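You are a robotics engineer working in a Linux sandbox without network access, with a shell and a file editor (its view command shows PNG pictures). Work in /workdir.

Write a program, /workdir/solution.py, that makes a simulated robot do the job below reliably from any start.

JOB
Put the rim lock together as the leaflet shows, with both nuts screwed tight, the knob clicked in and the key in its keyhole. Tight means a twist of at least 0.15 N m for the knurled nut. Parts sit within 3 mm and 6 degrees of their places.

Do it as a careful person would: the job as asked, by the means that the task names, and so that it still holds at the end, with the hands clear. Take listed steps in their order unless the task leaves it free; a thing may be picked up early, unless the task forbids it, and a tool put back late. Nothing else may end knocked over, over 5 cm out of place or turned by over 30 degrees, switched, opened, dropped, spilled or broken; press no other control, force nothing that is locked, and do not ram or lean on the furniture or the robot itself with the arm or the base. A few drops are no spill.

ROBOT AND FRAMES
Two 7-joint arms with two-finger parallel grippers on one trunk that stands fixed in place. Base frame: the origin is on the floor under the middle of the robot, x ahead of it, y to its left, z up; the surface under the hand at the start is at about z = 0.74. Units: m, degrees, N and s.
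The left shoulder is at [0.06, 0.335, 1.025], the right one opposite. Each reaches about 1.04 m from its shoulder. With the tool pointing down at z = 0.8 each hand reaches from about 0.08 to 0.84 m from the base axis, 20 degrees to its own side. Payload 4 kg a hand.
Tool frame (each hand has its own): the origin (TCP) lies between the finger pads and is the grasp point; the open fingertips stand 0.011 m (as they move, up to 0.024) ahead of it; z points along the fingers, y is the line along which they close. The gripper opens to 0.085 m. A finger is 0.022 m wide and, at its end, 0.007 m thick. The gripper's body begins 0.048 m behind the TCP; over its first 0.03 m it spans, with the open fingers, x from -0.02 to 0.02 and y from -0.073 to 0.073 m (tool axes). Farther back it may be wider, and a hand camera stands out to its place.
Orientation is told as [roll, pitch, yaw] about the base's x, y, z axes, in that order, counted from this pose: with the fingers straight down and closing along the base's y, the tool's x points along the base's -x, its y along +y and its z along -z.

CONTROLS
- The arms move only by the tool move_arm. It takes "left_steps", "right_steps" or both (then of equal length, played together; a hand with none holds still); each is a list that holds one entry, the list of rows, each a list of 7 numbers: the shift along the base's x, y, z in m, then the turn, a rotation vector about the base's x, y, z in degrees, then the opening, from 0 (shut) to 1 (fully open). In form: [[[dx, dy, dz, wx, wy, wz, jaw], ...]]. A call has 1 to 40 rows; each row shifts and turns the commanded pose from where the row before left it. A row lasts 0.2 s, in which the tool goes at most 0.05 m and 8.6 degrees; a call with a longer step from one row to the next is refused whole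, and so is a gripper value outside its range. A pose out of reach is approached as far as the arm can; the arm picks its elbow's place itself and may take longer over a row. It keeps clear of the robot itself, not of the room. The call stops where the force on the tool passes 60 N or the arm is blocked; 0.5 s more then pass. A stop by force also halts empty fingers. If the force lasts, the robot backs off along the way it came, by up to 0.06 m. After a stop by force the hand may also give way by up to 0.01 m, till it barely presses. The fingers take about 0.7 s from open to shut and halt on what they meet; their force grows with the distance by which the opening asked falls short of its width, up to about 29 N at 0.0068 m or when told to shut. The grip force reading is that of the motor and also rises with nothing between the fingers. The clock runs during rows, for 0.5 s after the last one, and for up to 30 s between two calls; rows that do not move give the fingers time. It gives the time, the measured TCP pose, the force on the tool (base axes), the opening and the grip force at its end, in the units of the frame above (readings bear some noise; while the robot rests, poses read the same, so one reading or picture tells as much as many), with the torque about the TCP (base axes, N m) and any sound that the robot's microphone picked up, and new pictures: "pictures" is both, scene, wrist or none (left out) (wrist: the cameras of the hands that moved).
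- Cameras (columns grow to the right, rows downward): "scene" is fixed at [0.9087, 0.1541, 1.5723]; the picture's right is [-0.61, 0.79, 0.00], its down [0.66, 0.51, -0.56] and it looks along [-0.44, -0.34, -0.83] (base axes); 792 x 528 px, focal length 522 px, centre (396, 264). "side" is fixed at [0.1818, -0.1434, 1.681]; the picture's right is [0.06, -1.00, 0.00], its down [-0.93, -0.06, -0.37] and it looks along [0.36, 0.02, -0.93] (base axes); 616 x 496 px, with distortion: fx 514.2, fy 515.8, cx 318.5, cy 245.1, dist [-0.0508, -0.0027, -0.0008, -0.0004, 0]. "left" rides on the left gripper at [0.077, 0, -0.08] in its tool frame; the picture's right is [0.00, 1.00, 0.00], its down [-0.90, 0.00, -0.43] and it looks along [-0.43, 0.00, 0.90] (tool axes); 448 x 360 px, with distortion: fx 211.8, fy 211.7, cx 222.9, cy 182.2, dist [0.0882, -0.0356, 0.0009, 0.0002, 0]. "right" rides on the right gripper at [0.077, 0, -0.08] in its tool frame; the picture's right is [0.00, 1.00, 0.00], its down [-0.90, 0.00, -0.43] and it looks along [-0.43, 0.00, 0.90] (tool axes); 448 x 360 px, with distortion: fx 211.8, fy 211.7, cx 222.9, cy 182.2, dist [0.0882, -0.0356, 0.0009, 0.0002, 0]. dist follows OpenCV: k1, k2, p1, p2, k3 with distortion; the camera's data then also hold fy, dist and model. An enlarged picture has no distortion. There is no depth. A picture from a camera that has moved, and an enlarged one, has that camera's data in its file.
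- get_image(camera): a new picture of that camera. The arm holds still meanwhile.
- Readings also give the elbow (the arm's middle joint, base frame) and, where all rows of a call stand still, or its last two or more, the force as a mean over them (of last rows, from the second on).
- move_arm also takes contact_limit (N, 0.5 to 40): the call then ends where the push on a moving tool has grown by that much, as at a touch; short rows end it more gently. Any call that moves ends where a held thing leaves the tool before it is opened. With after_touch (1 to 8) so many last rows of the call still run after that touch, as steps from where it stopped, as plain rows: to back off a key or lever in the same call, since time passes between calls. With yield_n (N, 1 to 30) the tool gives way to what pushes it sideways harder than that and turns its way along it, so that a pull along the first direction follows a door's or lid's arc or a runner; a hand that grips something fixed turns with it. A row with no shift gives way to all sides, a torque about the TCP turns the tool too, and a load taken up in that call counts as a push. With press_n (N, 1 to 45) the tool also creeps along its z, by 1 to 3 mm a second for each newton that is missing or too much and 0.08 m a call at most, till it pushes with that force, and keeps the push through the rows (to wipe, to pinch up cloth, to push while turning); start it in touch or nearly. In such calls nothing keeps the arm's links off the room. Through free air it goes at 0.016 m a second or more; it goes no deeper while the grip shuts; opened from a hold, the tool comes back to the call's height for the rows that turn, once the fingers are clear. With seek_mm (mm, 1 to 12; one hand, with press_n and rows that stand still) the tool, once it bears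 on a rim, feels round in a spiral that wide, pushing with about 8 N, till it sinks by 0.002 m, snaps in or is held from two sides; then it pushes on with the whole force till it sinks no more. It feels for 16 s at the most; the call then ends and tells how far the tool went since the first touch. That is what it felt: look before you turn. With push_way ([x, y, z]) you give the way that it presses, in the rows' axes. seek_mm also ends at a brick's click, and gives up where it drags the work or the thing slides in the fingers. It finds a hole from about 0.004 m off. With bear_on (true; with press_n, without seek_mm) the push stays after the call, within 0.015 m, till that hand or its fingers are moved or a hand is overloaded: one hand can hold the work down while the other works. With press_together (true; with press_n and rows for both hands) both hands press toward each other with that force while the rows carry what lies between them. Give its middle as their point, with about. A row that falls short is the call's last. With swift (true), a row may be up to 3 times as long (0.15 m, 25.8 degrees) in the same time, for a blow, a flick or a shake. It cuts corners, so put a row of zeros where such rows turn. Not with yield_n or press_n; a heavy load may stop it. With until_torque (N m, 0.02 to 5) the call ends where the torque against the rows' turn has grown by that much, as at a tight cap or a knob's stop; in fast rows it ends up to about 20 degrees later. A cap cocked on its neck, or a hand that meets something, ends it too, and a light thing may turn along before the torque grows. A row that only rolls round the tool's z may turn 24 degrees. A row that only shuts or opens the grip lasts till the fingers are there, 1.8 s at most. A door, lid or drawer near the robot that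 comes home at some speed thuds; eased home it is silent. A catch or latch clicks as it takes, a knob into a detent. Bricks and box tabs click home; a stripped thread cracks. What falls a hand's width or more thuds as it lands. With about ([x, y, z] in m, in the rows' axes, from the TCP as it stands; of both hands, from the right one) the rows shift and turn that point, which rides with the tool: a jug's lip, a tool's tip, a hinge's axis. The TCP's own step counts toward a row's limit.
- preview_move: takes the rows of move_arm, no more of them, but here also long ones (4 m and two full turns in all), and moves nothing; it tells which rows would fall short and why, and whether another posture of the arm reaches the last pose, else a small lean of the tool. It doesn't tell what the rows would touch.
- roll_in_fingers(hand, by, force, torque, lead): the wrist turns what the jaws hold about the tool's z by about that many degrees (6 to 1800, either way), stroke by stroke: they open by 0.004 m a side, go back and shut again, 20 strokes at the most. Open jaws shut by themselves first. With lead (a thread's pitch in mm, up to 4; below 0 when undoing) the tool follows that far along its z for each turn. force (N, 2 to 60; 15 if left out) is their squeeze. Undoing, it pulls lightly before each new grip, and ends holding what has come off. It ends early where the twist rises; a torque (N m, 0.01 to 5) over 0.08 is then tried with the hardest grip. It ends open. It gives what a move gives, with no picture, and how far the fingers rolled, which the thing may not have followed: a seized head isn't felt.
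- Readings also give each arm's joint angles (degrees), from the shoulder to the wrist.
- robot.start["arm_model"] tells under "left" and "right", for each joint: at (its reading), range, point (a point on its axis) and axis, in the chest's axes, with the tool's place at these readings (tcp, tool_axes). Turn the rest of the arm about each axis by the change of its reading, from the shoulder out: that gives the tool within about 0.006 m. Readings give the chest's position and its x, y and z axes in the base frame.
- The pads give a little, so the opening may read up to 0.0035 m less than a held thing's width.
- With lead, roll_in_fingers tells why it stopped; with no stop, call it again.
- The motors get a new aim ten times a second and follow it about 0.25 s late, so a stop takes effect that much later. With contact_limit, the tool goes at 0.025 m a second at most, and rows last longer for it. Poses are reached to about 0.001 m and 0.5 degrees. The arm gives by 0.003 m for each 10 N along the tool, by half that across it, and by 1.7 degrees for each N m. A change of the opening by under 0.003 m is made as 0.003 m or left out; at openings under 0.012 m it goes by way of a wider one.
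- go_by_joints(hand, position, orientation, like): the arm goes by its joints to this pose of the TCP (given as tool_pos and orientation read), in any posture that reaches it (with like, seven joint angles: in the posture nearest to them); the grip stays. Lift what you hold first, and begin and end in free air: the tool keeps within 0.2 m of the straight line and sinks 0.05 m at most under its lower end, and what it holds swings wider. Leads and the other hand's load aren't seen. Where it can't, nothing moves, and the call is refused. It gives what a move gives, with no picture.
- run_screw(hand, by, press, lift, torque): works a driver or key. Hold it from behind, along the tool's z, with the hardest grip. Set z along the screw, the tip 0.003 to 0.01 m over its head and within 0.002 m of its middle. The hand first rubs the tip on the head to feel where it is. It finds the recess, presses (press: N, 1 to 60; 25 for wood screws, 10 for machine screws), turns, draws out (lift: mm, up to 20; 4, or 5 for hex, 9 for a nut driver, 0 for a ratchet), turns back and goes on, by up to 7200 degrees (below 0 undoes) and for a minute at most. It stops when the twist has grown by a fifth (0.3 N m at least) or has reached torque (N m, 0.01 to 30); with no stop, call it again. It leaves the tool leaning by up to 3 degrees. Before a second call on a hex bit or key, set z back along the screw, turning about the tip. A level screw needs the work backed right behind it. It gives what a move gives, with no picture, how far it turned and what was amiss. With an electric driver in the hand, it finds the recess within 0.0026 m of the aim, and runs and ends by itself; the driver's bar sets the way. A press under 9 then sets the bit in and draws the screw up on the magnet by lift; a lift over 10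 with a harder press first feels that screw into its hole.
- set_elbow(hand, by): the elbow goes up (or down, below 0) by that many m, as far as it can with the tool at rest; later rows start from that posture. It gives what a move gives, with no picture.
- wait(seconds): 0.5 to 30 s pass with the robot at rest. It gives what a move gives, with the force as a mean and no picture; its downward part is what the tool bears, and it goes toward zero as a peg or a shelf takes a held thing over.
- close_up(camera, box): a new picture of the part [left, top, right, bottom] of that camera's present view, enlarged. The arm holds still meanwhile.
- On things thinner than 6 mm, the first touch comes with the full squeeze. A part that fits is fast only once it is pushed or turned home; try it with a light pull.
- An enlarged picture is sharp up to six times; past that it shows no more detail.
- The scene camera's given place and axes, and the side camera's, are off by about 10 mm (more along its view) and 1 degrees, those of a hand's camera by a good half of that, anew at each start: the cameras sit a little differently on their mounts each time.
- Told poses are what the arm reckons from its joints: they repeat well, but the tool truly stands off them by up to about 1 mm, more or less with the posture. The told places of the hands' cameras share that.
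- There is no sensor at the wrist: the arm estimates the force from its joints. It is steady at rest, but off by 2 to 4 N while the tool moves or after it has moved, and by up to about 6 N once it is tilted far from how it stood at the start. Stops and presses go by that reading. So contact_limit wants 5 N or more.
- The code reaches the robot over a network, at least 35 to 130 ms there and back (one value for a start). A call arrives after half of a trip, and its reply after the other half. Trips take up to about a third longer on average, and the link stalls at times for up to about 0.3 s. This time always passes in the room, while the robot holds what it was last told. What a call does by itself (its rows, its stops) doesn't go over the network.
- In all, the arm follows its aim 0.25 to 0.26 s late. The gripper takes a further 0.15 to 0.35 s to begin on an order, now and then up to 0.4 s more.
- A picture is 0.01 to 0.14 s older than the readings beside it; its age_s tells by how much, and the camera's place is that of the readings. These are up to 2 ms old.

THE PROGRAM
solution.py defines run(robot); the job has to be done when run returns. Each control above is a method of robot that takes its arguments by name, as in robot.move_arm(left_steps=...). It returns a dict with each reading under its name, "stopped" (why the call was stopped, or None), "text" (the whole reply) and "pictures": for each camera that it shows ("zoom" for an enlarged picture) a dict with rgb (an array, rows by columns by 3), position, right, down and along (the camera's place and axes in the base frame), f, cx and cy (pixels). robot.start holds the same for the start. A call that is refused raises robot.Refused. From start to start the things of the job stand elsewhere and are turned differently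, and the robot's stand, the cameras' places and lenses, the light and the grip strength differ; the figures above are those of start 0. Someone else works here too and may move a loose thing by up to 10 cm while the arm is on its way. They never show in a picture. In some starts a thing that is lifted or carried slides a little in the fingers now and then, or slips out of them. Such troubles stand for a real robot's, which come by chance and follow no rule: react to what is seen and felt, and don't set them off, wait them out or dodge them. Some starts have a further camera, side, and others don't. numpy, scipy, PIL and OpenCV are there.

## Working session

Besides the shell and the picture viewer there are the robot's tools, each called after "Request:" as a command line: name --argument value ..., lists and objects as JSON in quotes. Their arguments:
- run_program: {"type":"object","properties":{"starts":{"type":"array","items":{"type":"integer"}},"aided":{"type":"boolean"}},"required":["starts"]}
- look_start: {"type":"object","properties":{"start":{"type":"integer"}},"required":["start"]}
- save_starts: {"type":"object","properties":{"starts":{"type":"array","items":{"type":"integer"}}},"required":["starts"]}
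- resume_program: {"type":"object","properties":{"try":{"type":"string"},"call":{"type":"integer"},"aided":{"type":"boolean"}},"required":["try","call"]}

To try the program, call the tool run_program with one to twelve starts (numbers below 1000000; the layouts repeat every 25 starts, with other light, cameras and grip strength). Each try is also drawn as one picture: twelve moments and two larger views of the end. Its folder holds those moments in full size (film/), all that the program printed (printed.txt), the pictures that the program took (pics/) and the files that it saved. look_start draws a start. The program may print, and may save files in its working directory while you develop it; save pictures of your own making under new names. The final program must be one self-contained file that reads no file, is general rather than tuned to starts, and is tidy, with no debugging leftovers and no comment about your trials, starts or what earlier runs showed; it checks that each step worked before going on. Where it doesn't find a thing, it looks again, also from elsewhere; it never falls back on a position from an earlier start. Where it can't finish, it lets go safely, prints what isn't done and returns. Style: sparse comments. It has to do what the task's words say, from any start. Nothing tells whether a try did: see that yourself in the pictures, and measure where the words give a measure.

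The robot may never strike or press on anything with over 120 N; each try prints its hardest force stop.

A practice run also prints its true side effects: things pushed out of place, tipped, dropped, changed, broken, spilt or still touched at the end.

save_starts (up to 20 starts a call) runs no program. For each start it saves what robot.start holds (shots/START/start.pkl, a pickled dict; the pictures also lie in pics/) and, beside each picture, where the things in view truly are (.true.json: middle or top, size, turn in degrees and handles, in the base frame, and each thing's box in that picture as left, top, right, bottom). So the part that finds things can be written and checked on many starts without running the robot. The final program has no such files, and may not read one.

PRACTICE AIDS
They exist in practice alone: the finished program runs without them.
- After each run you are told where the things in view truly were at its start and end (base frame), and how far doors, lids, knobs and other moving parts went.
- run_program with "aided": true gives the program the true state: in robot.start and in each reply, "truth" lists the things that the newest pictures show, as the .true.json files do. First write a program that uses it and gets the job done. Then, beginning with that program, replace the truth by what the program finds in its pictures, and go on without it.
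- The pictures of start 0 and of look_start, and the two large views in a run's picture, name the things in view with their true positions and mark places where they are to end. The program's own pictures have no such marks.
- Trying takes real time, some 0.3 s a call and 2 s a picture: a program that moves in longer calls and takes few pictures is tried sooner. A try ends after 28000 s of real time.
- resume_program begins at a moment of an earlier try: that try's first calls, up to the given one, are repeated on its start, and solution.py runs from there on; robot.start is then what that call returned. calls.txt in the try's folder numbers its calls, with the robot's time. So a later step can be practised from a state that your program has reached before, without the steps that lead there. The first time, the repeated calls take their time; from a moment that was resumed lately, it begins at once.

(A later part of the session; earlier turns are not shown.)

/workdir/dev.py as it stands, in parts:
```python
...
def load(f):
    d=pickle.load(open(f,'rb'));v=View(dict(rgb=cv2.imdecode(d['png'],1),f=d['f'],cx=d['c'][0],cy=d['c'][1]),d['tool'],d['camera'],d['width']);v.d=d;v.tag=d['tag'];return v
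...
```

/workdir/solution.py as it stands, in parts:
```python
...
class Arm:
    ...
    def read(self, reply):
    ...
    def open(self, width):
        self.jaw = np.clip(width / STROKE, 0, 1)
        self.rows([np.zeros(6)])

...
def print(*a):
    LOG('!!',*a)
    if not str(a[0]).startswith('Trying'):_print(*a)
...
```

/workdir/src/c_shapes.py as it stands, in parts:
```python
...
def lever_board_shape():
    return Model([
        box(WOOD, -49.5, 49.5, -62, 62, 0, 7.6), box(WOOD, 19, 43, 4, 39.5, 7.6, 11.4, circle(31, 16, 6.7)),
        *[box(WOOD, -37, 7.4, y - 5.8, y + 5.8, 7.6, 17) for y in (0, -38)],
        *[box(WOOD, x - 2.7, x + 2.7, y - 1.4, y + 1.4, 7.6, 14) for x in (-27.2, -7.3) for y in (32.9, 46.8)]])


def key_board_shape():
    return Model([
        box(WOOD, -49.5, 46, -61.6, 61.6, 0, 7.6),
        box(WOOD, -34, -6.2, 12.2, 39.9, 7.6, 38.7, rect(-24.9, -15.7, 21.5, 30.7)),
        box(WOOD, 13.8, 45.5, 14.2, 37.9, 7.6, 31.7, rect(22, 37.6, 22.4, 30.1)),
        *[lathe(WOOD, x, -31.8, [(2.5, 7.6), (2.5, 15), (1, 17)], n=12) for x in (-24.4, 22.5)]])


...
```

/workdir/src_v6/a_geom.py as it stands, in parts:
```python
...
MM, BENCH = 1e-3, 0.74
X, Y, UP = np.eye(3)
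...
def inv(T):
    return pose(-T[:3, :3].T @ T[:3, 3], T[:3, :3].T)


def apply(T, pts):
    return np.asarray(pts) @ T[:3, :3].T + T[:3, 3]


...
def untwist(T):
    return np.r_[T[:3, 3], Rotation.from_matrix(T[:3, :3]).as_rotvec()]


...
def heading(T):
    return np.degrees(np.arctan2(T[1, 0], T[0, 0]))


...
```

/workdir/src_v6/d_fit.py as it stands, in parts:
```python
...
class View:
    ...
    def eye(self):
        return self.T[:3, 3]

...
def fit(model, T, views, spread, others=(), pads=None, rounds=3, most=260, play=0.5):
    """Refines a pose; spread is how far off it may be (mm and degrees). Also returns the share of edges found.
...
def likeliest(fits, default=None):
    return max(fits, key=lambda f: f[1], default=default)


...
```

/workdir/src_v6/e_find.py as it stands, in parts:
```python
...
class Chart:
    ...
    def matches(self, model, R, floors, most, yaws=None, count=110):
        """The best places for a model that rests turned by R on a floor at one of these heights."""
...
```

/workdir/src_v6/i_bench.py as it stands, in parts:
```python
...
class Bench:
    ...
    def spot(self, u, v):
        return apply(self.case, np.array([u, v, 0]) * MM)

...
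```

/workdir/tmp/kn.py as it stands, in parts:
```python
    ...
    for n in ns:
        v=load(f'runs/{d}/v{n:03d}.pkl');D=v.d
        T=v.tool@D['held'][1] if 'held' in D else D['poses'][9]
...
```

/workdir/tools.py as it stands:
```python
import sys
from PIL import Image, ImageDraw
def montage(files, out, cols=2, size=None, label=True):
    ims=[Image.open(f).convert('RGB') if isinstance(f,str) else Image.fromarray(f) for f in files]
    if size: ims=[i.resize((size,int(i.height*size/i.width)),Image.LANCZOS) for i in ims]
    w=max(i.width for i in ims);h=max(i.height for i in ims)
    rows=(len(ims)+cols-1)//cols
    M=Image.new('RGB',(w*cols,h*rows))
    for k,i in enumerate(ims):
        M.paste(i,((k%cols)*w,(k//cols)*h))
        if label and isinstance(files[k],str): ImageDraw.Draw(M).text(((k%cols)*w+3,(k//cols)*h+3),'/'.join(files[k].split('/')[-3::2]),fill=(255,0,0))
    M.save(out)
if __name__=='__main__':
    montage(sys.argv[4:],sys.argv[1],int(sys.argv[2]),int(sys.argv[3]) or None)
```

```bash
cd /workdir; grep -c "STAND UP" runs/030_start54/log.txt; grep -E "trouble" runs/030_start54/log.txt; grep EXP runs/030_start54/log.txt | sed 's/^ *[0-9]* EXP//' | sort -s -k1,1 | cut -c1-170
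```

```text
30
 0 [ 0.02  0.63 -0.21  1.08 -0.3 ] False [-1.9 -0.8  5.2] -0.5 1 [16.3  0.1 46.9] 0 [16.3  0.1 47.9] 0 [16.3  0.1 47.9]
 0 [ 0.35 -0.31 -0.01  1.15  0.74] False [ 0.8 -1.4  6. ] 0.5 2 [17.3 -1.9 47.9] 0 [16.3 -0.9 47.9] 0 [16.3 -0.9 47.9]
 0 [ 0.2   0.49  0.06 -0.58  0.54] False [-1.1 -2.4  3.3] 0.1 1 [16.3 -0.9 46.9] 0 [16.3  0.1 47.9] 0 [16.3  0.1 47.9]
 0 [-0.32 -0.69  0.09  0.53  0.54] False [ 0.6 -2.4  5. ] -0.9 1 [16.3 -1.9 47.9] 0 [15.3 -0.9 47.9] 0 [15.3 -0.9 47.9]
 0 [ 0.22 -0.36  0.16 -0.69  0.53] False [-0.7 -1.3  3.4] 0.2 1 [15.3 -1.9 46.9] 0 [15.3 -0.9 47.9] 0 [15.3 -0.9 47.9]
 0 [ 0.22 -0.1   0.22  0.32  0.5 ] False [-1.2 -3.6  5.2] 0.2 1 [17.3 -0.9 46.9] 0 [16.3 -0.9 47.9] 0 [16.3 -0.9 47.9]
 0 [ 0.12  0.48  0.14 -0.32 -0.08] False [-1.1 -2.7  3.5] -0.2 0 [16.3 -0.9 46.9] 0 [16.3 -0.9 47.9] 0 [16.3 -0.9 47.9]
 0 [-0.59 -0.02 -0.17 -0.88  0.01] False [-0.5 -2.1  5.2] -0.1 1 [15.3 -0.9 46.9] 0 [16.3 -0.9 47.9] 0 [15.3 -0.9 47.9]
 0 [-0.15  0.66  0.08  0.46  0.03] False [-0.9 -0.9  3.5] -0.7 1 [16.3 -0.9 46.9] 0 [16.3 -0.9 47.9] 0 [16.3 -0.9 47.9]
 0 [ 0.35 -0.08 -0.17  0.97 -0.77] False [ 0.3 -1.5  3.8] -1.2 1 [17.3 -0.9 47.9] 0 [16.3 -0.9 47.9] 0 [16.3 -0.9 47.9]
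 0 [ 0.09 -0.16  0.17  0.25  0.58] False [ 0.5 -1.7  5.6] -1.1 1 [16.3 -1.9 47.9] 0 [16.3 -0.9 47.9] 0 [16.3 -0.9 47.9]
 0 [-0.48  0.63 -0.21  0.02 -0.57] False [ 1.3 -1.2  4. ] -0.1 1 [15.3  0.1 46.9] 0 [15.3  0.1 47.9] 0 [15.3  0.1 47.9]
 0 [-0.53 -0.2  -0.24  0.24 -0.38] False [-0.1 -1.5  4.1] -1.6 2 [16.3 -0.9 47.9] 0 [15.3 -0.9 47.9] 0 [15.3 -0.9 47.9]
 0 [-0.05  0.54 -0.11 -1.15  0.52] False [ 1.2 -0.7  4.9] -0.4 1 [16.3 -0.9 47.9] 1 [17.3 -0.9 47.9] 1 [17.3 -0.9 47.9]
 0 [-0.05 -0.57  0.08  0.28 -0.75] False [ 1.4 -2.   5.6] -0.3 1 [16.3 -0.9 46.9] 0 [16.3 -0.9 47.9] 0 [16.3 -0.9 47.9]
 0 [-0.31  0.07  0.03 -0.   -0.12] False [-0.8 -1.6  6. ] -1.6 0 [15.3 -0.9 46.9] 0 [15.3 -0.9 47.9] 0 [15.3 -0.9 47.9]
 0 [-0.4  -0.51  0.29 -1.19 -0.21] False [-2.  -1.1  3.4] -0.2 1 [15.3 -0.9 47.9] 0 [16.3 -0.9 47.9] 0 [16.3 -0.9 47.9]
 0 [-0.45  0.18 -0.18 -0.62 -0.01] False [-1.7 -0.6  6.3] 0.0 1 [16.3 -0.9 46.9] 1 [17.3  0.1 47.9] 1 [17.3  0.1 47.9]
 0 [ 0.47 -0.63  0.2   0.75  0.68] False [ 1.4 -3.   4.7] -1.4 3 [18.3 -1.9 47.9] 39 [28.3 -0.9 43.9] 39 [28.3 -0.9 43.9]
 0 [-0.2   0.62  0.19  1.15 -0.48] False [-1.  -1.9  6.4] 0.6 1 [16.3  0.1 46.9] 0 [16.3  0.1 47.9] 0 [16.3  0.1 47.9]
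 0 [ 0.63  0.65  0.09 -0.53  0.34] False [-2.4 -0.4  2.8] -0.2 1 [16.3 -0.9 46.9] 0 [16.3  0.1 47.9] 0 [16.3  0.1 47.9]
 0 [ 0.25 -0.08 -0.05  0.5  -0.31] False [-0.9 -2.5  5. ] -1.3 1 [16.3 -0.9 46.9] 0 [16.3 -0.9 47.9] 0 [16.3 -0.9 47.9]
 0 [-0.51  0.08  0.04 -0.88  0.35] False [-2.1 -0.6  5.8] -0.1 1 [15.3 -0.9 46.9] 0 [15.3 -0.9 47.9] 0 [15.3 -0.9 47.9]
 0 [ 0.31 -0.15 -0.13  1.11 -0.38] False [-0.9  0.   5.9] 0.0 1 [15.3 -0.9 46.9] 13 [24.3 -0.9 46.9] 13 [24.3 -0.9 46.9]
 0 [ 0.55 -0.11 -0.14 -1.15 -0.34] False [-1.6 -3.3  3.3] -0.3 1 [16.3 -0.9 47.9] 3 [18.3 -0.9 47.9] 3 [18.3 -0.9 47.9]
 1 [-0.11  0.46 -0.05  0.12 -0.76] False [ 0.3 -1.7  1.9] -0.2 1 [16.3  0.1 46.9] 39 [28.3 -1.9 43.9] 39 [28.3 -1.9 43.9]
 1 [ 0.31  0.06 -0.13 -0.81  0.75] False [-0.6 -0.5  4.1] -0.3 1 [15.3 -1.9 47.9] 11 [22.3  0.1 46.9] 11 [22.3  0.1 46.9]
 1 [ 0.01  0.02  0.15 -0.84  0.51] False [-1.9 -1.   2.9] -0.4 1 [15.3 -0.9 47.9] 0 [15.3 -0.9 47.9] 0 [15.3 -0.9 47.9]
 1 [-0.31 -0.4   0.08  0.73  0.74] False [ 2.9 -3.1  3.4] -0.8 1 [16.3 -1.9 47.9] 0 [15.3 -0.9 47.9] 0 [15.3 -0.9 47.9]
 1 [-0.61  0.46 -0.2  -0.3  -0.29] False [-0.7 -1.9  4. ] -0.1 1 [15.3  0.1 46.9] 0 [15.3  0.1 47.9] 0 [15.3  0.1 47.9]
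 1 [-0.22  0.06 -0.18  1.19 -0.41] False [-0.2 -2.4  3.1] -0.3 1 [16.3 -0.9 47.9] 0 [15.3 -0.9 47.9] 0 [15.3 -0.9 47.9]
 1 [-0.19 -0.55 -0.18 -0.52 -0.3 ] False [ 0.1 -2.7  2.2] -0.2 1 [15.3 -0.9 46.9] 0 [15.3 -0.9 47.9] 0 [15.3 -0.9 47.9]
 1 [ 0.4  -0.29  0.16  0.06 -0.56] False [-1.6 -2.9  3.2] -0.1 0 [16.3  0.1 46.9] 0 [16.3 -0.9 47.9] 0 [16.3 -0.9 47.9]
 1 [-0.27 -0.15  0.26 -0.72  0.78] False [ 1.3 -2.7  4.5] -1.1 1 [15.3 -1.9 47.9] 2 [17.3 -0.9 47.9] 39 [28.3 -0.9 43.9]
 1 [-0.28  0.7  -0.14  0.84  0.17] False [ 0.5 -2.9  4.1] -1.4 1 [17.3  0.1 47.9] 13 [24.3 -1.9 46.9] 13 [24.3 -1.9 46.9]
 1 [ 0.33  0.14 -0.13  0.68 -0.4 ] False [-0.8 -1.5  4.7] -1.3 1 [16.3 -0.9 46.9] 0 [16.3 -0.9 47.9] 0 [16.3 -0.9 47.9]
 1 [ 0.3  -0.31 -0.22 -1.09 -0.52] False [-0.5 -1.1  3.3] 0.0 1 [15.3 -0.9 47.9] 39 [28.3 -1.9 43.9] 39 [28.3 -1.9 43.9]
 1 [-0.33 -0.3  -0.24  0.58  0.24] False [ 1.1 -3.9  3.9] -2.0 1 [15.3 -1.9 46.9] 1 [16.3 -0.9 47.9] 0 [15.3 -0.9 47.9]
 1 [-0.61 -0.57  0.28  0.61 -0.26] False [-1.7  0.4  2.6] -0.3 1 [17.3 -0.9 47.9] 0 [16.3 -0.9 47.9] 0 [16.3 -0.9 47.9]
 1 [0.43 0.4  0.25 0.41 0.31] False [ 0.2 -1.7  3.2] -0.2 1 [17.3 -0.9 47.9] 0 [16.3 -0.9 47.9] 0 [16.3 -0.9 47.9]
 1 [ 0.11  0.65 -0.03  0.81 -0.71] False [ 0.4 -0.7  2.2] -2.6 1 [16.3 -0.9 47.9] 0 [15.3 -0.9 47.9] 0 [15.3 -0.9 47.9]
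 1 [-0.62  0.2  -0.27 -1.04 -0.67] False [-0.3 -2.9  5.4] 0.3 1 [15.3 -0.9 47.9] 39 [28.3 -0.9 43.9] 39 [28.3 -0.9 43.9]
 1 [ 0.03 -0.03  0.02 -0.69  0.45] False [-0.3 -2.8  4.8] 0.1 1 [16.3 -0.9 47.9] 0 [15.3 -0.9 47.9] 0 [15.3 -0.9 47.9]
 1 [ 0.23 -0.48 -0.03 -0.15  0.21] False [ 1.  -1.4  4.8] 0.0 0 [16.3 -1.9 46.9] 0 [16.3 -0.9 47.9] 0 [16.3 -0.9 47.9]
 1 [-0.03 -0.16  0.07 -0.6  -0.64] False [-0.5 -2.   3.7] 0.5 1 [15.3 -0.9 46.9] 0 [15.3 -0.9 47.9] 0 [15.3 -0.9 47.9]
 1 [-0.4  -0.25  0.03 -0.24 -0.24] False [-1.2 -1.4  4.9] -0.3 0 [16.3 -0.9 46.9] 5 [19.3 -0.9 47.9] 5 [19.3 -0.9 47.9]
 1 [ 0.02 -0.33 -0.07  0.08 -0.55] False [-1.1 -0.6  3.5] -1.0 1 [15.3 -0.9 46.9] 0 [15.3 -0.9 47.9] 0 [15.3 -0.9 47.9]
 1 [ 0.08 -0.11  0.25  0.85 -0.45] False [-2.1 -0.3  2.9] -0.3 1 [16.3 -0.9 47.9] 0 [15.3 -0.9 47.9] 0 [15.3 -0.9 47.9]
 1 [0.3  0.65 0.16 0.5  0.36] False [-1.  -2.6  4.8] 0.1 1 [16.3 -0.9 46.9] 32 [30.3 -1.9 46.9] 32 [30.3 -1.9 46.9]
 1 [ 0.39 -0.67 -0.2  -0.45  0.05] False [-1.6  0.9  4.2] 0.4 3 [18.3 -1.9 47.9] 3 [18.3 -1.9 47.9] 3 [18.3 -1.9 47.9]
 2 [ 0.35  0.05 -0.1   0.69 -0.31] False [-1.2 -0.8  6.4] -0.4 1 [17.3 -0.9 46.9] 0 [16.3 -0.9 47.9] 0 [16.3 -0.9 47.9]
 2 [ 0.02 -0.54  0.07  0.66  0.18] False [-0.2 -2.8  8. ] 0.3 1 [16.3 -0.9 46.9] 39 [28.3 -0.9 43.9] 39 [28.3 -0.9 43.9]
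 2 [ 0.26  0.4  -0.19  0.73 -0.49] False [-2.1 -1.3  7.4] -0.3 1 [16.3  0.1 46.9] 0 [15.3  0.1 47.9] 0 [15.3  0.1 47.9]
 2 [-0.49 -0.02  0.24 -0.19  0.14] False [ 0.9 -2.7  8.2] -1.4 1 [15.3 -1.9 46.9] 43 [30.3  1.1 45.9] 43 [30.3  1.1 45.9]
 2 [ 0.27 -0.45 -0.06 -1.19 -0.38] False [-2.4 -0.8  8.6] 0.3 1 [15.3  0.1 46.9] 39 [28.3 -0.9 43.9] 39 [28.3 -0.9 43.9]
 2 [-0.34 -0.6  -0.15  0.63  0.32] False [ 0.5 -3.2  7.7] -0.1 1 [16.3 -0.9 46.9] 0 [15.3 -0.9 47.9] 0 [15.3 -0.9 47.9]
 2 [-0.26  0.11  0.28  0.66  0.47] False [-0.9 -3.1  7.7] 0.0 1 [16.3 -0.9 46.9] 0 [15.3 -0.9 47.9] 0 [15.3 -0.9 47.9]
 2 [ 0.65 -0.14 -0.12  0.83 -0.6 ] False [-0.3 -1.2  7.9] 0.2 1 [17.3  0.1 46.9] 0 [16.3 -0.9 47.9] 0 [16.3 -0.9 47.9]
 2 [ 0.36 -0.2   0.08 -0.29 -0.19] False [-2.6 -2.1  8.4] -0.3 0 [16.3 -0.9 46.9] 0 [16.3 -0.9 47.9] 0 [16.3 -0.9 47.9]
 2 [ 0.43  0.18 -0.08  0.63 -0.76] False [-0.5 -1.8  7.8] -0.2 1 [16.3  0.1 46.9] 0 [16.3 -0.9 47.9] 0 [16.3 -0.9 47.9]
 2 [-0.59  0.65  0.02  0.66  0.05] False [-2.  -4.5  8.3] -1.4 0 [16.3 -0.9 46.9] 0 [15.3 -0.9 47.9] 0 [15.3 -0.9 47.9]
 2 [-0.43  0.05 -0.03  1.1   0.73] False [-1.2 -3.7  8.1] -0.4 1 [16.3 -0.9 46.9] 0 [15.3 -0.9 47.9] 0 [15.3 -0.9 47.9]
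 2 [ 0.15 -0.65 -0.04  0.44 -0.55] False [ 0.1 -3.   8.6] -2.3 1 [16.3 -0.9 46.9] 0 [16.3 -0.9 47.9] 0 [16.3 -0.9 47.9]
 2 [-0.51 -0.16 -0.1   0.9  -0.13] False [-2.4 -1.3  7. ] -0.4 1 [16.3 -0.9 46.9] 0 [15.3 -0.9 47.9] 0 [15.3 -0.9 47.9]
 2 [-0.47 -0.67 -0.26  1.11  0.23] False [-1.7 -1.3  8.6] 0.3 1 [17.3 -0.9 46.9] 0 [16.3 -0.9 47.9] 0 [16.3 -0.9 47.9]
 2 [-0.16  0.08  0.07 -0.6  -0.16] False [ 0.4 -2.5  7.1] -2.1 1 [15.3 -0.9 46.9] 0 [15.3 -0.9 47.9] 0 [15.3 -0.9 47.9]
 2 [-0.32  0.11  0.18 -0.56 -0.35] False [-0.7 -1.4  7.2] 0.1 1 [16.3  0.1 46.9] 27 [29.3 -0.9 46.9] 27 [29.3 -0.9 46.9]
 2 [-0.31  0.58  0.01 -0.47 -0.52] False [-2.6 -3.1  7.9] 0.1 1 [15.3  0.1 46.9] 0 [15.3  0.1 47.9] 0 [15.3  0.1 47.9]
 2 [-0.17  0.25 -0.18 -0.35  0.07] False [ 0.1 -1.8  8.2] 0.2 0 [15.3  0.1 46.9] 39 [28.3 -1.9 43.9] 39 [28.3 -1.9 43.9]
 2 [-0.03  0.2  -0.07  1.17 -0.15] False [-1.5 -2.4  7.3] 0.1 1 [16.3 -0.9 46.9] 0 [15.3 -0.9 47.9] 0 [15.3 -0.9 47.9]
 2 [ 0.66 -0.46  0.07 -1.11 -0.65] False [-1.4 -0.8  8. ] 0.1 1 [16.3 -0.9 46.9] 0 [16.3 -0.9 47.9] 0 [16.3 -0.9 47.9]
 2 [-0.31 -0.11 -0.02  0.72  0.23] True [ 1.5 -3.6  7.4] -1.6 1 [16.3 -1.9 46.9] 0 [15.3 -0.9 47.9] 0 [15.3 -0.9 47.9]
 2 [-0.47  0.58 -0.21  0.62 -0.3 ] False [-3.1 -3.1  8. ] -0.2 1 [15.3 -0.9 46.9] 0 [15.3 -0.9 47.9] 0 [15.3 -0.9 47.9]
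 2 [ 0.43 -0.32  0.08  0.73  0.62] False [-1.6 -1.4  7.8] -0.4 1 [16.3 -0.9 46.9] 0 [15.3 -0.9 47.9] 0 [15.3 -0.9 47.9]
 2 [-0.19  0.54 -0.18  0.15  0.44] False [-1.9 -2.6  7.3] -0.1 3 [18.3  0.1 46.9] 39 [28.3 -0.9 43.9] 39 [28.3 -0.9 43.9]
 3 [-0.07 -0.51 -0.06 -0.71 -0.38] False [-1.6 -1.4  4.9] -1.1 2 [15.3 -0.9 47.9] 39 [28.3 -0.9 43.9] 39 [28.3 -0.9 43.9]
 3 [ 0.58 -0.64  0.02 -0.1  -0.7 ] False [-2.2 -2.7  3.8] 0.1 1 [15.3 -0.9 47.9] 0 [16.3 -0.9 47.9] 0 [16.3 -0.9 47.9]
 3 [-0.59  0.5   0.22  0.9  -0.04] False [-1.8 -2.4  6.1] -1.0 1 [15.3 -0.9 46.9] 0 [15.3 -0.9 47.9] 0 [15.3 -0.9 47.9]
 3 [-0.67  0.24  0.25  0.78  0.62] False [ 1.  -0.8  2.5] -0.1 1 [15.3 -0.9 47.9] 0 [15.3 -0.9 47.9] 0 [15.3 -0.9 47.9]
 3 [-0.11 -0.55  0.08 -0.29  0.36] False [-2.2 -1.6  4.2] 0.0 2 [15.3 -0.9 47.9] 39 [28.3  0.1 43.9] 39 [28.3  0.1 43.9]
 3 [-0.52 -0.17 -0.05  0.4  -0.07] False [ 0.3 -3.9  3.6] -2.5 1 [15.3 -1.9 46.9] 39 [28.3 -0.9 43.9] 39 [28.3 -0.9 43.9]
 3 [0.36 0.14 0.25 0.46 0.  ] False [ 1.4 -2.7  3.6] -2.5 1 [15.3 -0.9 47.9] 39 [28.3 -0.9 43.9] 39 [28.3 -0.9 43.9]
 3 [ 0.33 -0.44 -0.06 -0.64  0.55] False [ 2.  -1.4  5. ] -1.8 2 [15.3 -1.9 47.9] 2 [16.3  0.1 47.9] 0 [16.3 -0.9 47.9]
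 3 [ 0.01 -0.68 -0.    1.13 -0.34] False [ 1.6 -1.3  3. ] -0.9 0 [16.3 -0.9 46.9] 0 [16.3 -0.9 47.9] 0 [16.3 -0.9 47.9]
 3 [-0.07 -0.18 -0.01 -0.89 -0.44] False [-0.8 -2.9  4.6] -0.4 2 [15.3 -0.9 47.9] 0 [16.3 -0.9 47.9] 0 [16.3 -0.9 47.9]
 3 [ 0.16 -0.65 -0.19  0.42  0.11] False [ 1.6 -2.1  6.1] -1.5 1 [15.3 -1.9 47.9] 39 [28.3  0.1 43.9] 39 [28.3  0.1 43.9]
 3 [ 0.42  0.24  0.21  1.05 -0.76] False [ 0.5 -0.7  4.8] -2.0 1 [15.3  0.1 46.9] 2 [16.3  0.1 47.9] 2 [16.3  0.1 47.9]
 3 [-0.16 -0.67 -0.25 -0.68 -0.14] False [ 2.3 -5.5  6.7] -1.0 2 [15.3 -1.9 47.9] 39 [28.3  0.1 43.9] 39 [28.3  0.1 43.9]
 3 [-0.59  0.6   0.07 -0.92 -0.62] False [ 0.3 -5.   5.8] -0.7 2 [15.3  0.1 47.9] 39 [28.3 -1.9 43.9] 39 [28.3 -1.9 43.9]
 3 [ 0.63 -0.21  0.15 -1.04 -0.53] False [-0.6  0.1  3.9] -2.3 2 [15.3 -0.9 47.9] 0 [16.3 -0.9 47.9] 0 [16.3 -0.9 47.9]
 3 [ 0.63  0.21  0.05 -1.04 -0.72] False [-0.4 -2.3  4.3] -0.1 3 [15.3  0.1 47.9] 0 [16.3 -0.9 47.9] 0 [16.3 -0.9 47.9]
 3 [ 0.45  0.34 -0.22  0.74  0.53] False [ 1.  -1.2  4.2] -0.2 1 [16.3 -0.9 46.9] 2 [16.3 -1.9 47.9] 2 [16.3 -1.9 47.9]
 3 [-0.02 -0.17  0.07 -0.   -0.74] False [-1.1 -3.3  6.1] -1.3 1 [15.3 -0.9 47.9] 2 [17.3 -0.9 47.9] 2 [17.3 -0.9 47.9]
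 3 [-0.1  -0.53  0.28  0.46  0.53] False [-0.4 -1.6  4.7] -0.1 1 [15.3 -1.9 47.9] 39 [28.3  0.1 43.9] 39 [28.3  0.1 43.9]
 3 [-0.28  0.44 -0.02 -0.54 -0.34] False [-1.  -4.8  7.3] -0.9 2 [15.3 -0.9 47.9] 39 [28.3 -0.9 43.9] 39 [28.3 -0.9 43.9]
 3 [-0.41  0.69  0.14  0.88 -0.72] False [-2.9 -0.5  3.7] -1.1 1 [15.3 -0.9 47.9] 0 [16.3 -0.9 47.9] 0 [16.3 -0.9 47.9]
 3 [ 0.09  0.52 -0.18 -0.95 -0.17] False [-1.8 -2.7  3.2] 0.0 3 [15.3 -0.9 47.9] 0 [16.3 -0.9 47.9] 0 [16.3 -0.9 47.9]
 3 [-0.19  0.08  0.26 -1.2  -0.54] False [-2.1 -4.4  5.1] -0.2 3 [14.3 -0.9 47.9] 2 [15.3 -1.9 47.9] 2 [15.3 -1.9 47.9]
 3 [ 0.57  0.57 -0.24 -0.3  -0.07] False [-1.4 -0.9  5.6] -1.2 2 [15.3 -0.9 47.9] 39 [28.3 -0.9 43.9] 39 [28.3 -0.9 43.9]
 3 [ 0.6   0.52 -0.22  0.7   0.28] False [ 0.2 -1.7  7.3] 0.1 1 [16.3 -0.9 46.9] 2 [17.3 -1.9 47.9] 2 [17.3 -1.9 47.9]
```

```bash
cd /workdir && cat > final <<'E'
#!/bin/bash
cd /workdir; cat src/[a-y]_*.py | grep -v '  # dev$' > solution.py; python3 -m py_compile solution.py && wc -l solution.py
awk 'length>120{print FILENAME":"NR": "length}' solution.py
python3 tmp/unused.py
E
chmod +x final; cat > tmp/unused.py <<'E'
import ast,collections,re
src=open('/workdir/solution.py').read();t=ast.parse(src)
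loads=collections.Counter()
for n in ast.walk(t):
    if isinstance(n,ast.Name) and isinstance(n.ctx,ast.Load):loads[n.id]+=1
    if isinstance(n,ast.Attribute) and isinstance(n.ctx,ast.Load):loads[n.attr]+=1
for n in ast.walk(t):
    if isinstance(n,(ast.FunctionDef,ast.ClassDef)) and not loads[n.name] and n.name not in('run','__init__'):print('unused def',n.name)
    if isinstance(n,ast.Attribute) and isinstance(n.ctx,ast.Store) and not loads[n.attr]:print('unused attr',n.attr,n.lineno)
    if isinstance(n,(ast.Import,ast.ImportFrom)):
        for a in n.names:
            if not loads[a.asname or a.name]:print('unused import',a.name)
    if isinstance(n,ast.FunctionDef):
        l={m.id for m in ast.walk(n) if isinstance(m,ast.Name) and isinstance(m.ctx,ast.Load)}
        s={m.id for m in ast.walk(n) if isinstance(m,ast.Name) and isinstance(m.ctx,ast.Store)}|{a.arg for a in n.args.args}|{m.name for m in ast.walk(n) if isinstance(m,ast.ExceptHandler) and m.name}
        if s-l-{'_','self'}:print('unused local',n.name,s-l-{'_','self'})
for n in t.body:
    if isinstance(n,ast.Assign):
        for m in ast.walk(n):
            if isinstance(m,ast.Name) and isinstance(m.ctx,ast.Store) and not loads[m.id]:print('unused global',m.id)
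import builtins
known={m.id for m in ast.walk(t) if isinstance(m,ast.Name) and isinstance(m.ctx,ast.Store)}|{m.name for m in ast.walk(t) if isinstance(m,(ast.FunctionDef,ast.ClassDef,ast.ExceptHandler))}|{m.arg for m in ast.walk(t) if isinstance(m,ast.arg)}|{(a.asname or a.name) for m in ast.walk(t) if isinstance(m,(ast.Import,ast.ImportFrom)) for a in m.names}|set(dir(builtins))
print('undefined',{m.id for m in ast.walk(t) if isinstance(m,ast.Name)}-known)
E
./final; sed -n '/^def leaflet_shape/,/^def nut_shape/p' src/c_shapes.py; sed -n '/^def nut_shape/,/^def knob_shape/p' src/c_shapes.py
```

```text
2136 solution.py
solution.py:1066: 121
solution.py:1279: 121
solution.py:1332: 123
solution.py:1598: 122
solution.py:1642: 121
solution.py:1658: 124
solution.py:1766: 122
solution.py:1775: 122
solution.py:1920: 121
solution.py:1995: 121
unused def lean
unused def wrap
unused local __init__ {'index'}
unused local swing_to {'why'}
unused local get_bearings {'score'}
unused attr frac 173
unused attr latch 1117
undefined set()
def leaflet_shape():
    """Its foot, and the lowest row of its panels."""
    lines = [(-210, 210, 0, 94), (-201, 201, 7.5, 7.6), (85, 163, 14, 76)]
    lines += [(x, x + 0.1, 7.5, 93) for x in (-201, -99, 53, 201)]
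    return Model([moved(box(WOOD, *b, -0.2, 0), pose(R=turn([1, 0, 0], 62))) for b in lines], 3)


def leaflet_room():
    """Steps that hold the whole leaflet."""
    return Model([box(WOOD, -215, 215, z * 0.53 - 5, 200, 0, z + 12) for z in range(0, 270, 12)], 50)


def surroundings():
    """Room for what stands on either side of the work place, and the bench's edges."""
    return Model([box(WOOD, -700, -292, -52, 82, 0, 76), box(WOOD, -700, -305, -72, 96, 0, 25),
                  box(WOOD, -700, -297, -162, -102, 0, 50),
                  box(WOOD, -700, -430, -260, 200, 0, 60), box(WOOD, 320, 700, 200, 500, 0, 280),
                  box(WOOD, 320, 700, -420, -275, 0, 150), box(WOOD, 258, 273, -260, 400, -1, 0),
                  box(WOOD, -700, 320, -420, -257, -1, 0)], 50)


def spring_shape():
    turns = np.linspace(-4.9, 4.9, 148)
    z = np.interp(turns, [-4.9, -4.2, 4.2, 4.9], [-15.6, -4.2 * PITCH, 4.2 * PITCH, 15.6])
    path = np.c_[4.4 * np.cos(2 * np.pi * turns), 4.4 * np.sin(2 * np.pi * turns), z]
    return Model([wire(STEEL, path, 0.55, UP)])


def latch_shape():
    bar = [(-63.8, -12.9), (-55.1, -12.9), (-55.1, -3.8), (32, -3.8), (32, 3.8), (-63.8, 3.8)]
    head = [(32, -8.7), (50.9, -8.7), (61.9, 6.6), (61.9, 8.8), (32, 8.8)]
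    return Model([prism(STEEL, bar, 0, 10.4), prism(BRASS, head, 0, 14)])


def follower_shape():
    square = rect(-4.3, 4.3, -4.3, 4.3)
    return Model([lathe(BRASS, 0, 0, [(6, 0), (6, 2.7)], square),
                  lathe(BRASS, 0, 0, [(8.9, 2.7), (8.9, 19.6), (8.4, 20.3)], square),
                  box(BRASS, -3.3, 3.3, 8.2, 18.2, 2.7, 10.6)])


def dead_bolt_shape():
    return Model([box(STEEL, -9.7, 52.4, -9.8, 9.8, 0, 5.7, circle(0, 0, 3.6), circle(26, 0, 3.6)),
                  box(STEEL, 52.4, 75.8, -10.8, 10.8, 0, 14)])


def lever_shape(colour, side):
    outline = [(-8.9, -4.8), (-8, -6.9), (-5.8, -8.2), (5.9, -9.9), (34, -9.9), (35.4, -9.4), (35.9, -7.9), (35.9, 8),
               (35.5, 9.4), (34, 9.9), (18.2, 9.9), (5.8, 7.8), (-5.4, 7.8), (-7.6, 7.1), (-8.9, 4.7)]
    gate = np.array([(12, 1.4), (22.5, 1.4), (22.5, -3.6), (29.6, -3.6), (29.6, 3.6), (23.1, 3.6), (23.1, 4.6),
                     (12, 4.6)])
    return Model([prism(colour, outline, 0, 4, circle(0, 0, 3.5), (gate * [1, side])[::side])])


def cover_solids():
    keyhole = np.r_[circle(*KEYHOLE, 3.5)[3:-2], [(18.9, -3), (28.3, -3), (28.3, 1), (18.9, 1)]]
    return [box(DARK, -75, 75, -52, 52, 0, 2, keyhole, circle(*HUB, 6.2), *[circle(*p, 3.5) for p in POSTS]),
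            lathe(DARK, *HUB, [(13, 2), (13, 14)], circle(*HUB, 6.2), n=32)]


def nut_shape():
def nut_shape():
    bore = circle(0, 0, 3.1)
    return Model([lathe(BRASS, 0, 0, [(7, 0), (7, 5)], bore),
                  lathe(BRASS, 0, 0, [(12.6, 5), (12.6, 10.5), (11.6, 12.9)], bore, n=32)])


def knob_shape():
```

```bash
cd /workdir && grep -h -E "^ *[0-9]+ board" runs/02[1678]_*/log.txt | awk '{print $3}' | paste - - | sort -n | awk '{printf "%s/%s ", $1,$2}'; echo; grep -h -E "^ *[0-9]+ board" runs/02[1678]_*/log.txt | cut -c12- | sort -n | head -8;  grep -h -E "^ *[0-9]+ leaflet" runs/02[1678]_*/log.txt | cut -c6-70 | sort | awk 'NR%3==0'; grep -h -E "^ *[0-9]+ case " runs/02[1678]_*/log.txt | awk '{print $3}' | sort -n | tr '\n' ' '
```

```text
0.44/0.61 0.44/0.7 0.45/0.68 0.46/0.66 0.47/0.67 0.47/0.69 0.48/0.66 0.49/0.62 0.5/0.62 0.5/0.66 0.5/0.68 0.51/0.68 0.52/0.65 0.52/0.68 0.53/0.6 0.53/0.63 0.53/0.65 0.53/0.65 0.53/0.67 0.54/0.67 0.54/0.69 0.54/0.69 0.55/0.59 0.55/0.61 0.55/0.65 0.56/0.64 0.56/0.64 0.56/0.64 0.58/0.61 0.58/0.61 0.58/0.69 0.59/0.64 0.59/0.7 0.59/0.71 0.6/0.59 0.6/0.71 
0.44 [-174.22   -0.89   -0.07   -0.02   -0.      0.19]
0.44 [-174.58    0.88    0.02   -0.05    0.      0.06]
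0.45 [-175.41    0.35    0.13   -0.03   -0.03    0.09]
0.46 [-175.11    0.85    0.1    -0.02   -0.      0.13]
0.47 [-174.81    0.99    0.05   -0.03   -0.03    0.1 ]
0.47 [-175.18    0.09    0.07   -0.02   -0.01   -0.05]
0.48 [-175.27    0.4     0.05   -0.01   -0.03    0.02]
0.49 [-174.64    0.66    0.11   -0.01   -0.03    0.04]
leaflet 0.63 [-94.37 175.     3.6 ] -5.869599941787187
leaflet 0.66 [  1.69 190.68   3.38] -3.1757225196916554
leaflet 0.68 [  1.12 208.48   3.86] -4.405795040833868
leaflet 0.69 [  3.7  208.     3.69] -4.381166056911666
leaflet 0.7 [ -7.28 210.17   4.03] -0.6729584848163706
leaflet 0.7 [-32.77 202.23   2.82] -8.067436917715462
leaflet 0.72 [-96.83 136.13   4.61] 3.59677262041846
leaflet 0.74 [ -8.44 209.54   3.57] -0.6005184998787634
leaflet 0.75 [-15.42 201.18   3.69] 0.6179616152459962
leaflet 0.76 [ 18.35 169.72   4.04] 3.8228119768628614
leaflet 0.78 [-32.95 202.29   4.32] -8.036089989267088
leaflet 0.8 [-51.43 203.42   3.69] -1.1888282913458221
0.55 0.56 0.57 0.58 0.58 0.61 0.61 0.61 0.62 0.62 0.63 0.63 0.63 0.64 0.64 0.64 0.65 0.65 0.65 0.65 0.65 0.65 0.66 0.66 0.66 0.66 0.66 0.67 0.67 0.68 0.68 0.69 0.69 0.69 0.7 0.7 
```

```bash
cd /workdir && export OMP_NUM_THREADS=1 OPENBLAS_NUM_THREADS=1 && cat > tmp/bd.py <<'E'
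from dev import *
import time
M=lever_board_shape(),key_board_shape()
for d in sorted(glob.glob('runs/02[168]_*')):
    V=[load(f'{d}/v{n:03d}.pkl') for n in range(1,7)]
    if any(v.tag!='survey' for v in V):continue
    C=V[0].d['case'];spot=lambda u,v:apply(C,np.array([u,v,0])*MM);t=time.process_time();o=[]
    for m,side in zip(M,(-1,1)):
        ch=Chart(V,np.array([spot(side*110,-110),spot(side*260,110)]),1.5*MM)
        F=[fit(m,T,V,(2,2,0.2,0.1,0.1,1.5)) for _,T in ch.matches(m,np.eye(3),[BENCH],3,heading(C)+np.arange(-6,7,2),220)]
        T,s=likeliest(F);o+=[np.round([f[1] for f in F],2),(untwist(inv(C)@T)*np.repeat([1e3,57.3],3))[[0,1,5]].round(1)]
    print(d[5:],*o,round(time.process_time()-t,1),flush=True)
E
./py tmp/bd.py
```

```text
021_start0 [0.53 0.26 0.23] [-175.     0.3    0.1] [0.69 0.21 0.2 ] [165.   -0.1  -0. ] 1.2
021_start1 [0.48 0.2  0.21] [-175.1    0.1   -0.1] [0.62 0.25 0.25] [165.1  -0.   -0.1] 0.8
021_start11 [0.56 0.22 0.19] [-174.6    0.2    0.2] [0.64 0.22 0.18] [165.4  -0.1  -0. ] 0.9
021_start3 [0.6  0.26 0.24] [-175.     0.1    0.1] [0.59 0.16 0.19] [164.8  -0.2  -0.1] 0.9
021_start4 [0.53 0.23 0.19] [-175.    -0.4    0.2] [0.65 0.18 0.19] [164.8  -0.4  -0. ] 0.9
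021_start5 [0.5  0.25 0.21] [-174.6   -0.8    0.3] [0.69 0.2  0.19] [165.3  -0.3   0. ] 0.9
021_start8 [0.55 0.21 0.25] [-174.9    0.3    0. ] [0.69 0.18 0.18] [165.2   0.1  -0.1] 0.8
021_start9 [0.58 0.28 0.24] [-174.7   -0.1    0.1] [0.71 0.2  0.2 ] [165.5   0.   -0. ] 0.9
026_start10 [0.5  0.22 0.25] [-175.1    0.1   -0.1] [0.66 0.23 0.2 ] [164.8   0.6  -0.1] 0.8
026_start2 [0.53 0.25 0.2 ] [-175.    -0.1   -0. ] [0.63 0.17 0.25] [165.3  -0.7  -0.2] 0.8
026_start3 [0.58 0.26 0.25] [-175.    -0.1    0.1] [0.61 0.2  0.16] [165.   -0.2  -0.1] 1.1
026_start5 [0.54 0.24 0.25] [-174.7   -0.     0.1] [0.7  0.24 0.2 ] [165.3  -0.5   0. ] 1.0
026_start6 [0.45 0.2  0.2 ] [-174.4   -0.9    0.2] [0.61 0.25 0.17] [166.1  -0.1   0.1] 1.2
026_start7 [0.58 0.28 0.25] [-174.6    0.6    0. ] [0.69 0.2  0.24] [165.2   0.5  -0. ] 1.2
026_start8 [0.52 0.22 0.23] [-175.     0.8    0. ] [0.68 0.19 0.19] [165.1   0.4  -0.1] 1.1
026_start9 [0.58 0.29 0.24] [-175.     0.1    0.1] [0.71 0.21 0.2 ] [165.5  -0.2  -0.1] 1.1
028_start50 [0.53 0.23 0.23] [-174.9    0.     0.1] [0.65 0.27 0.19] [165.3   0.1  -0. ] 1.0
028_start52 [0.56 0.27 0.24] [-175.7    0.     0.1] [0.64 0.23 0.19] [164.4   0.3  -0.1] 0.9
028_start53 [0.58 0.24 0.23] [-175.2    0.     0.1] [0.61 0.23 0.17] [164.1  -0.5  -0. ] 0.9
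028_start54 [0.56 0.23 0.21] [-175.1    0.3    0. ] [0.64 0.25 0.18] [165.1   0.3  -0.2] 0.8
028_start55 [0.5  0.21 0.22] [-175.1    0.3    0.2] [0.68 0.25 0.21] [165.1   0.3   0. ] 0.9
028_start56 [0.46 0.23 0.22] [-175.5    0.3    0.1] [0.68 0.21 0.19] [164.8   0.5   0. ] 1.1
028_start57 [0.54 0.28 0.24] [-175.1   -0.1    0.1] [0.66 0.22 0.19] [165.3  -0.5  -0.1] 1.1
028_start58 [0.58 0.25 0.25] [-175.4    0.     0.1] [0.7  0.2  0.19] [164.9  -0.6   0. ] 1.1
```

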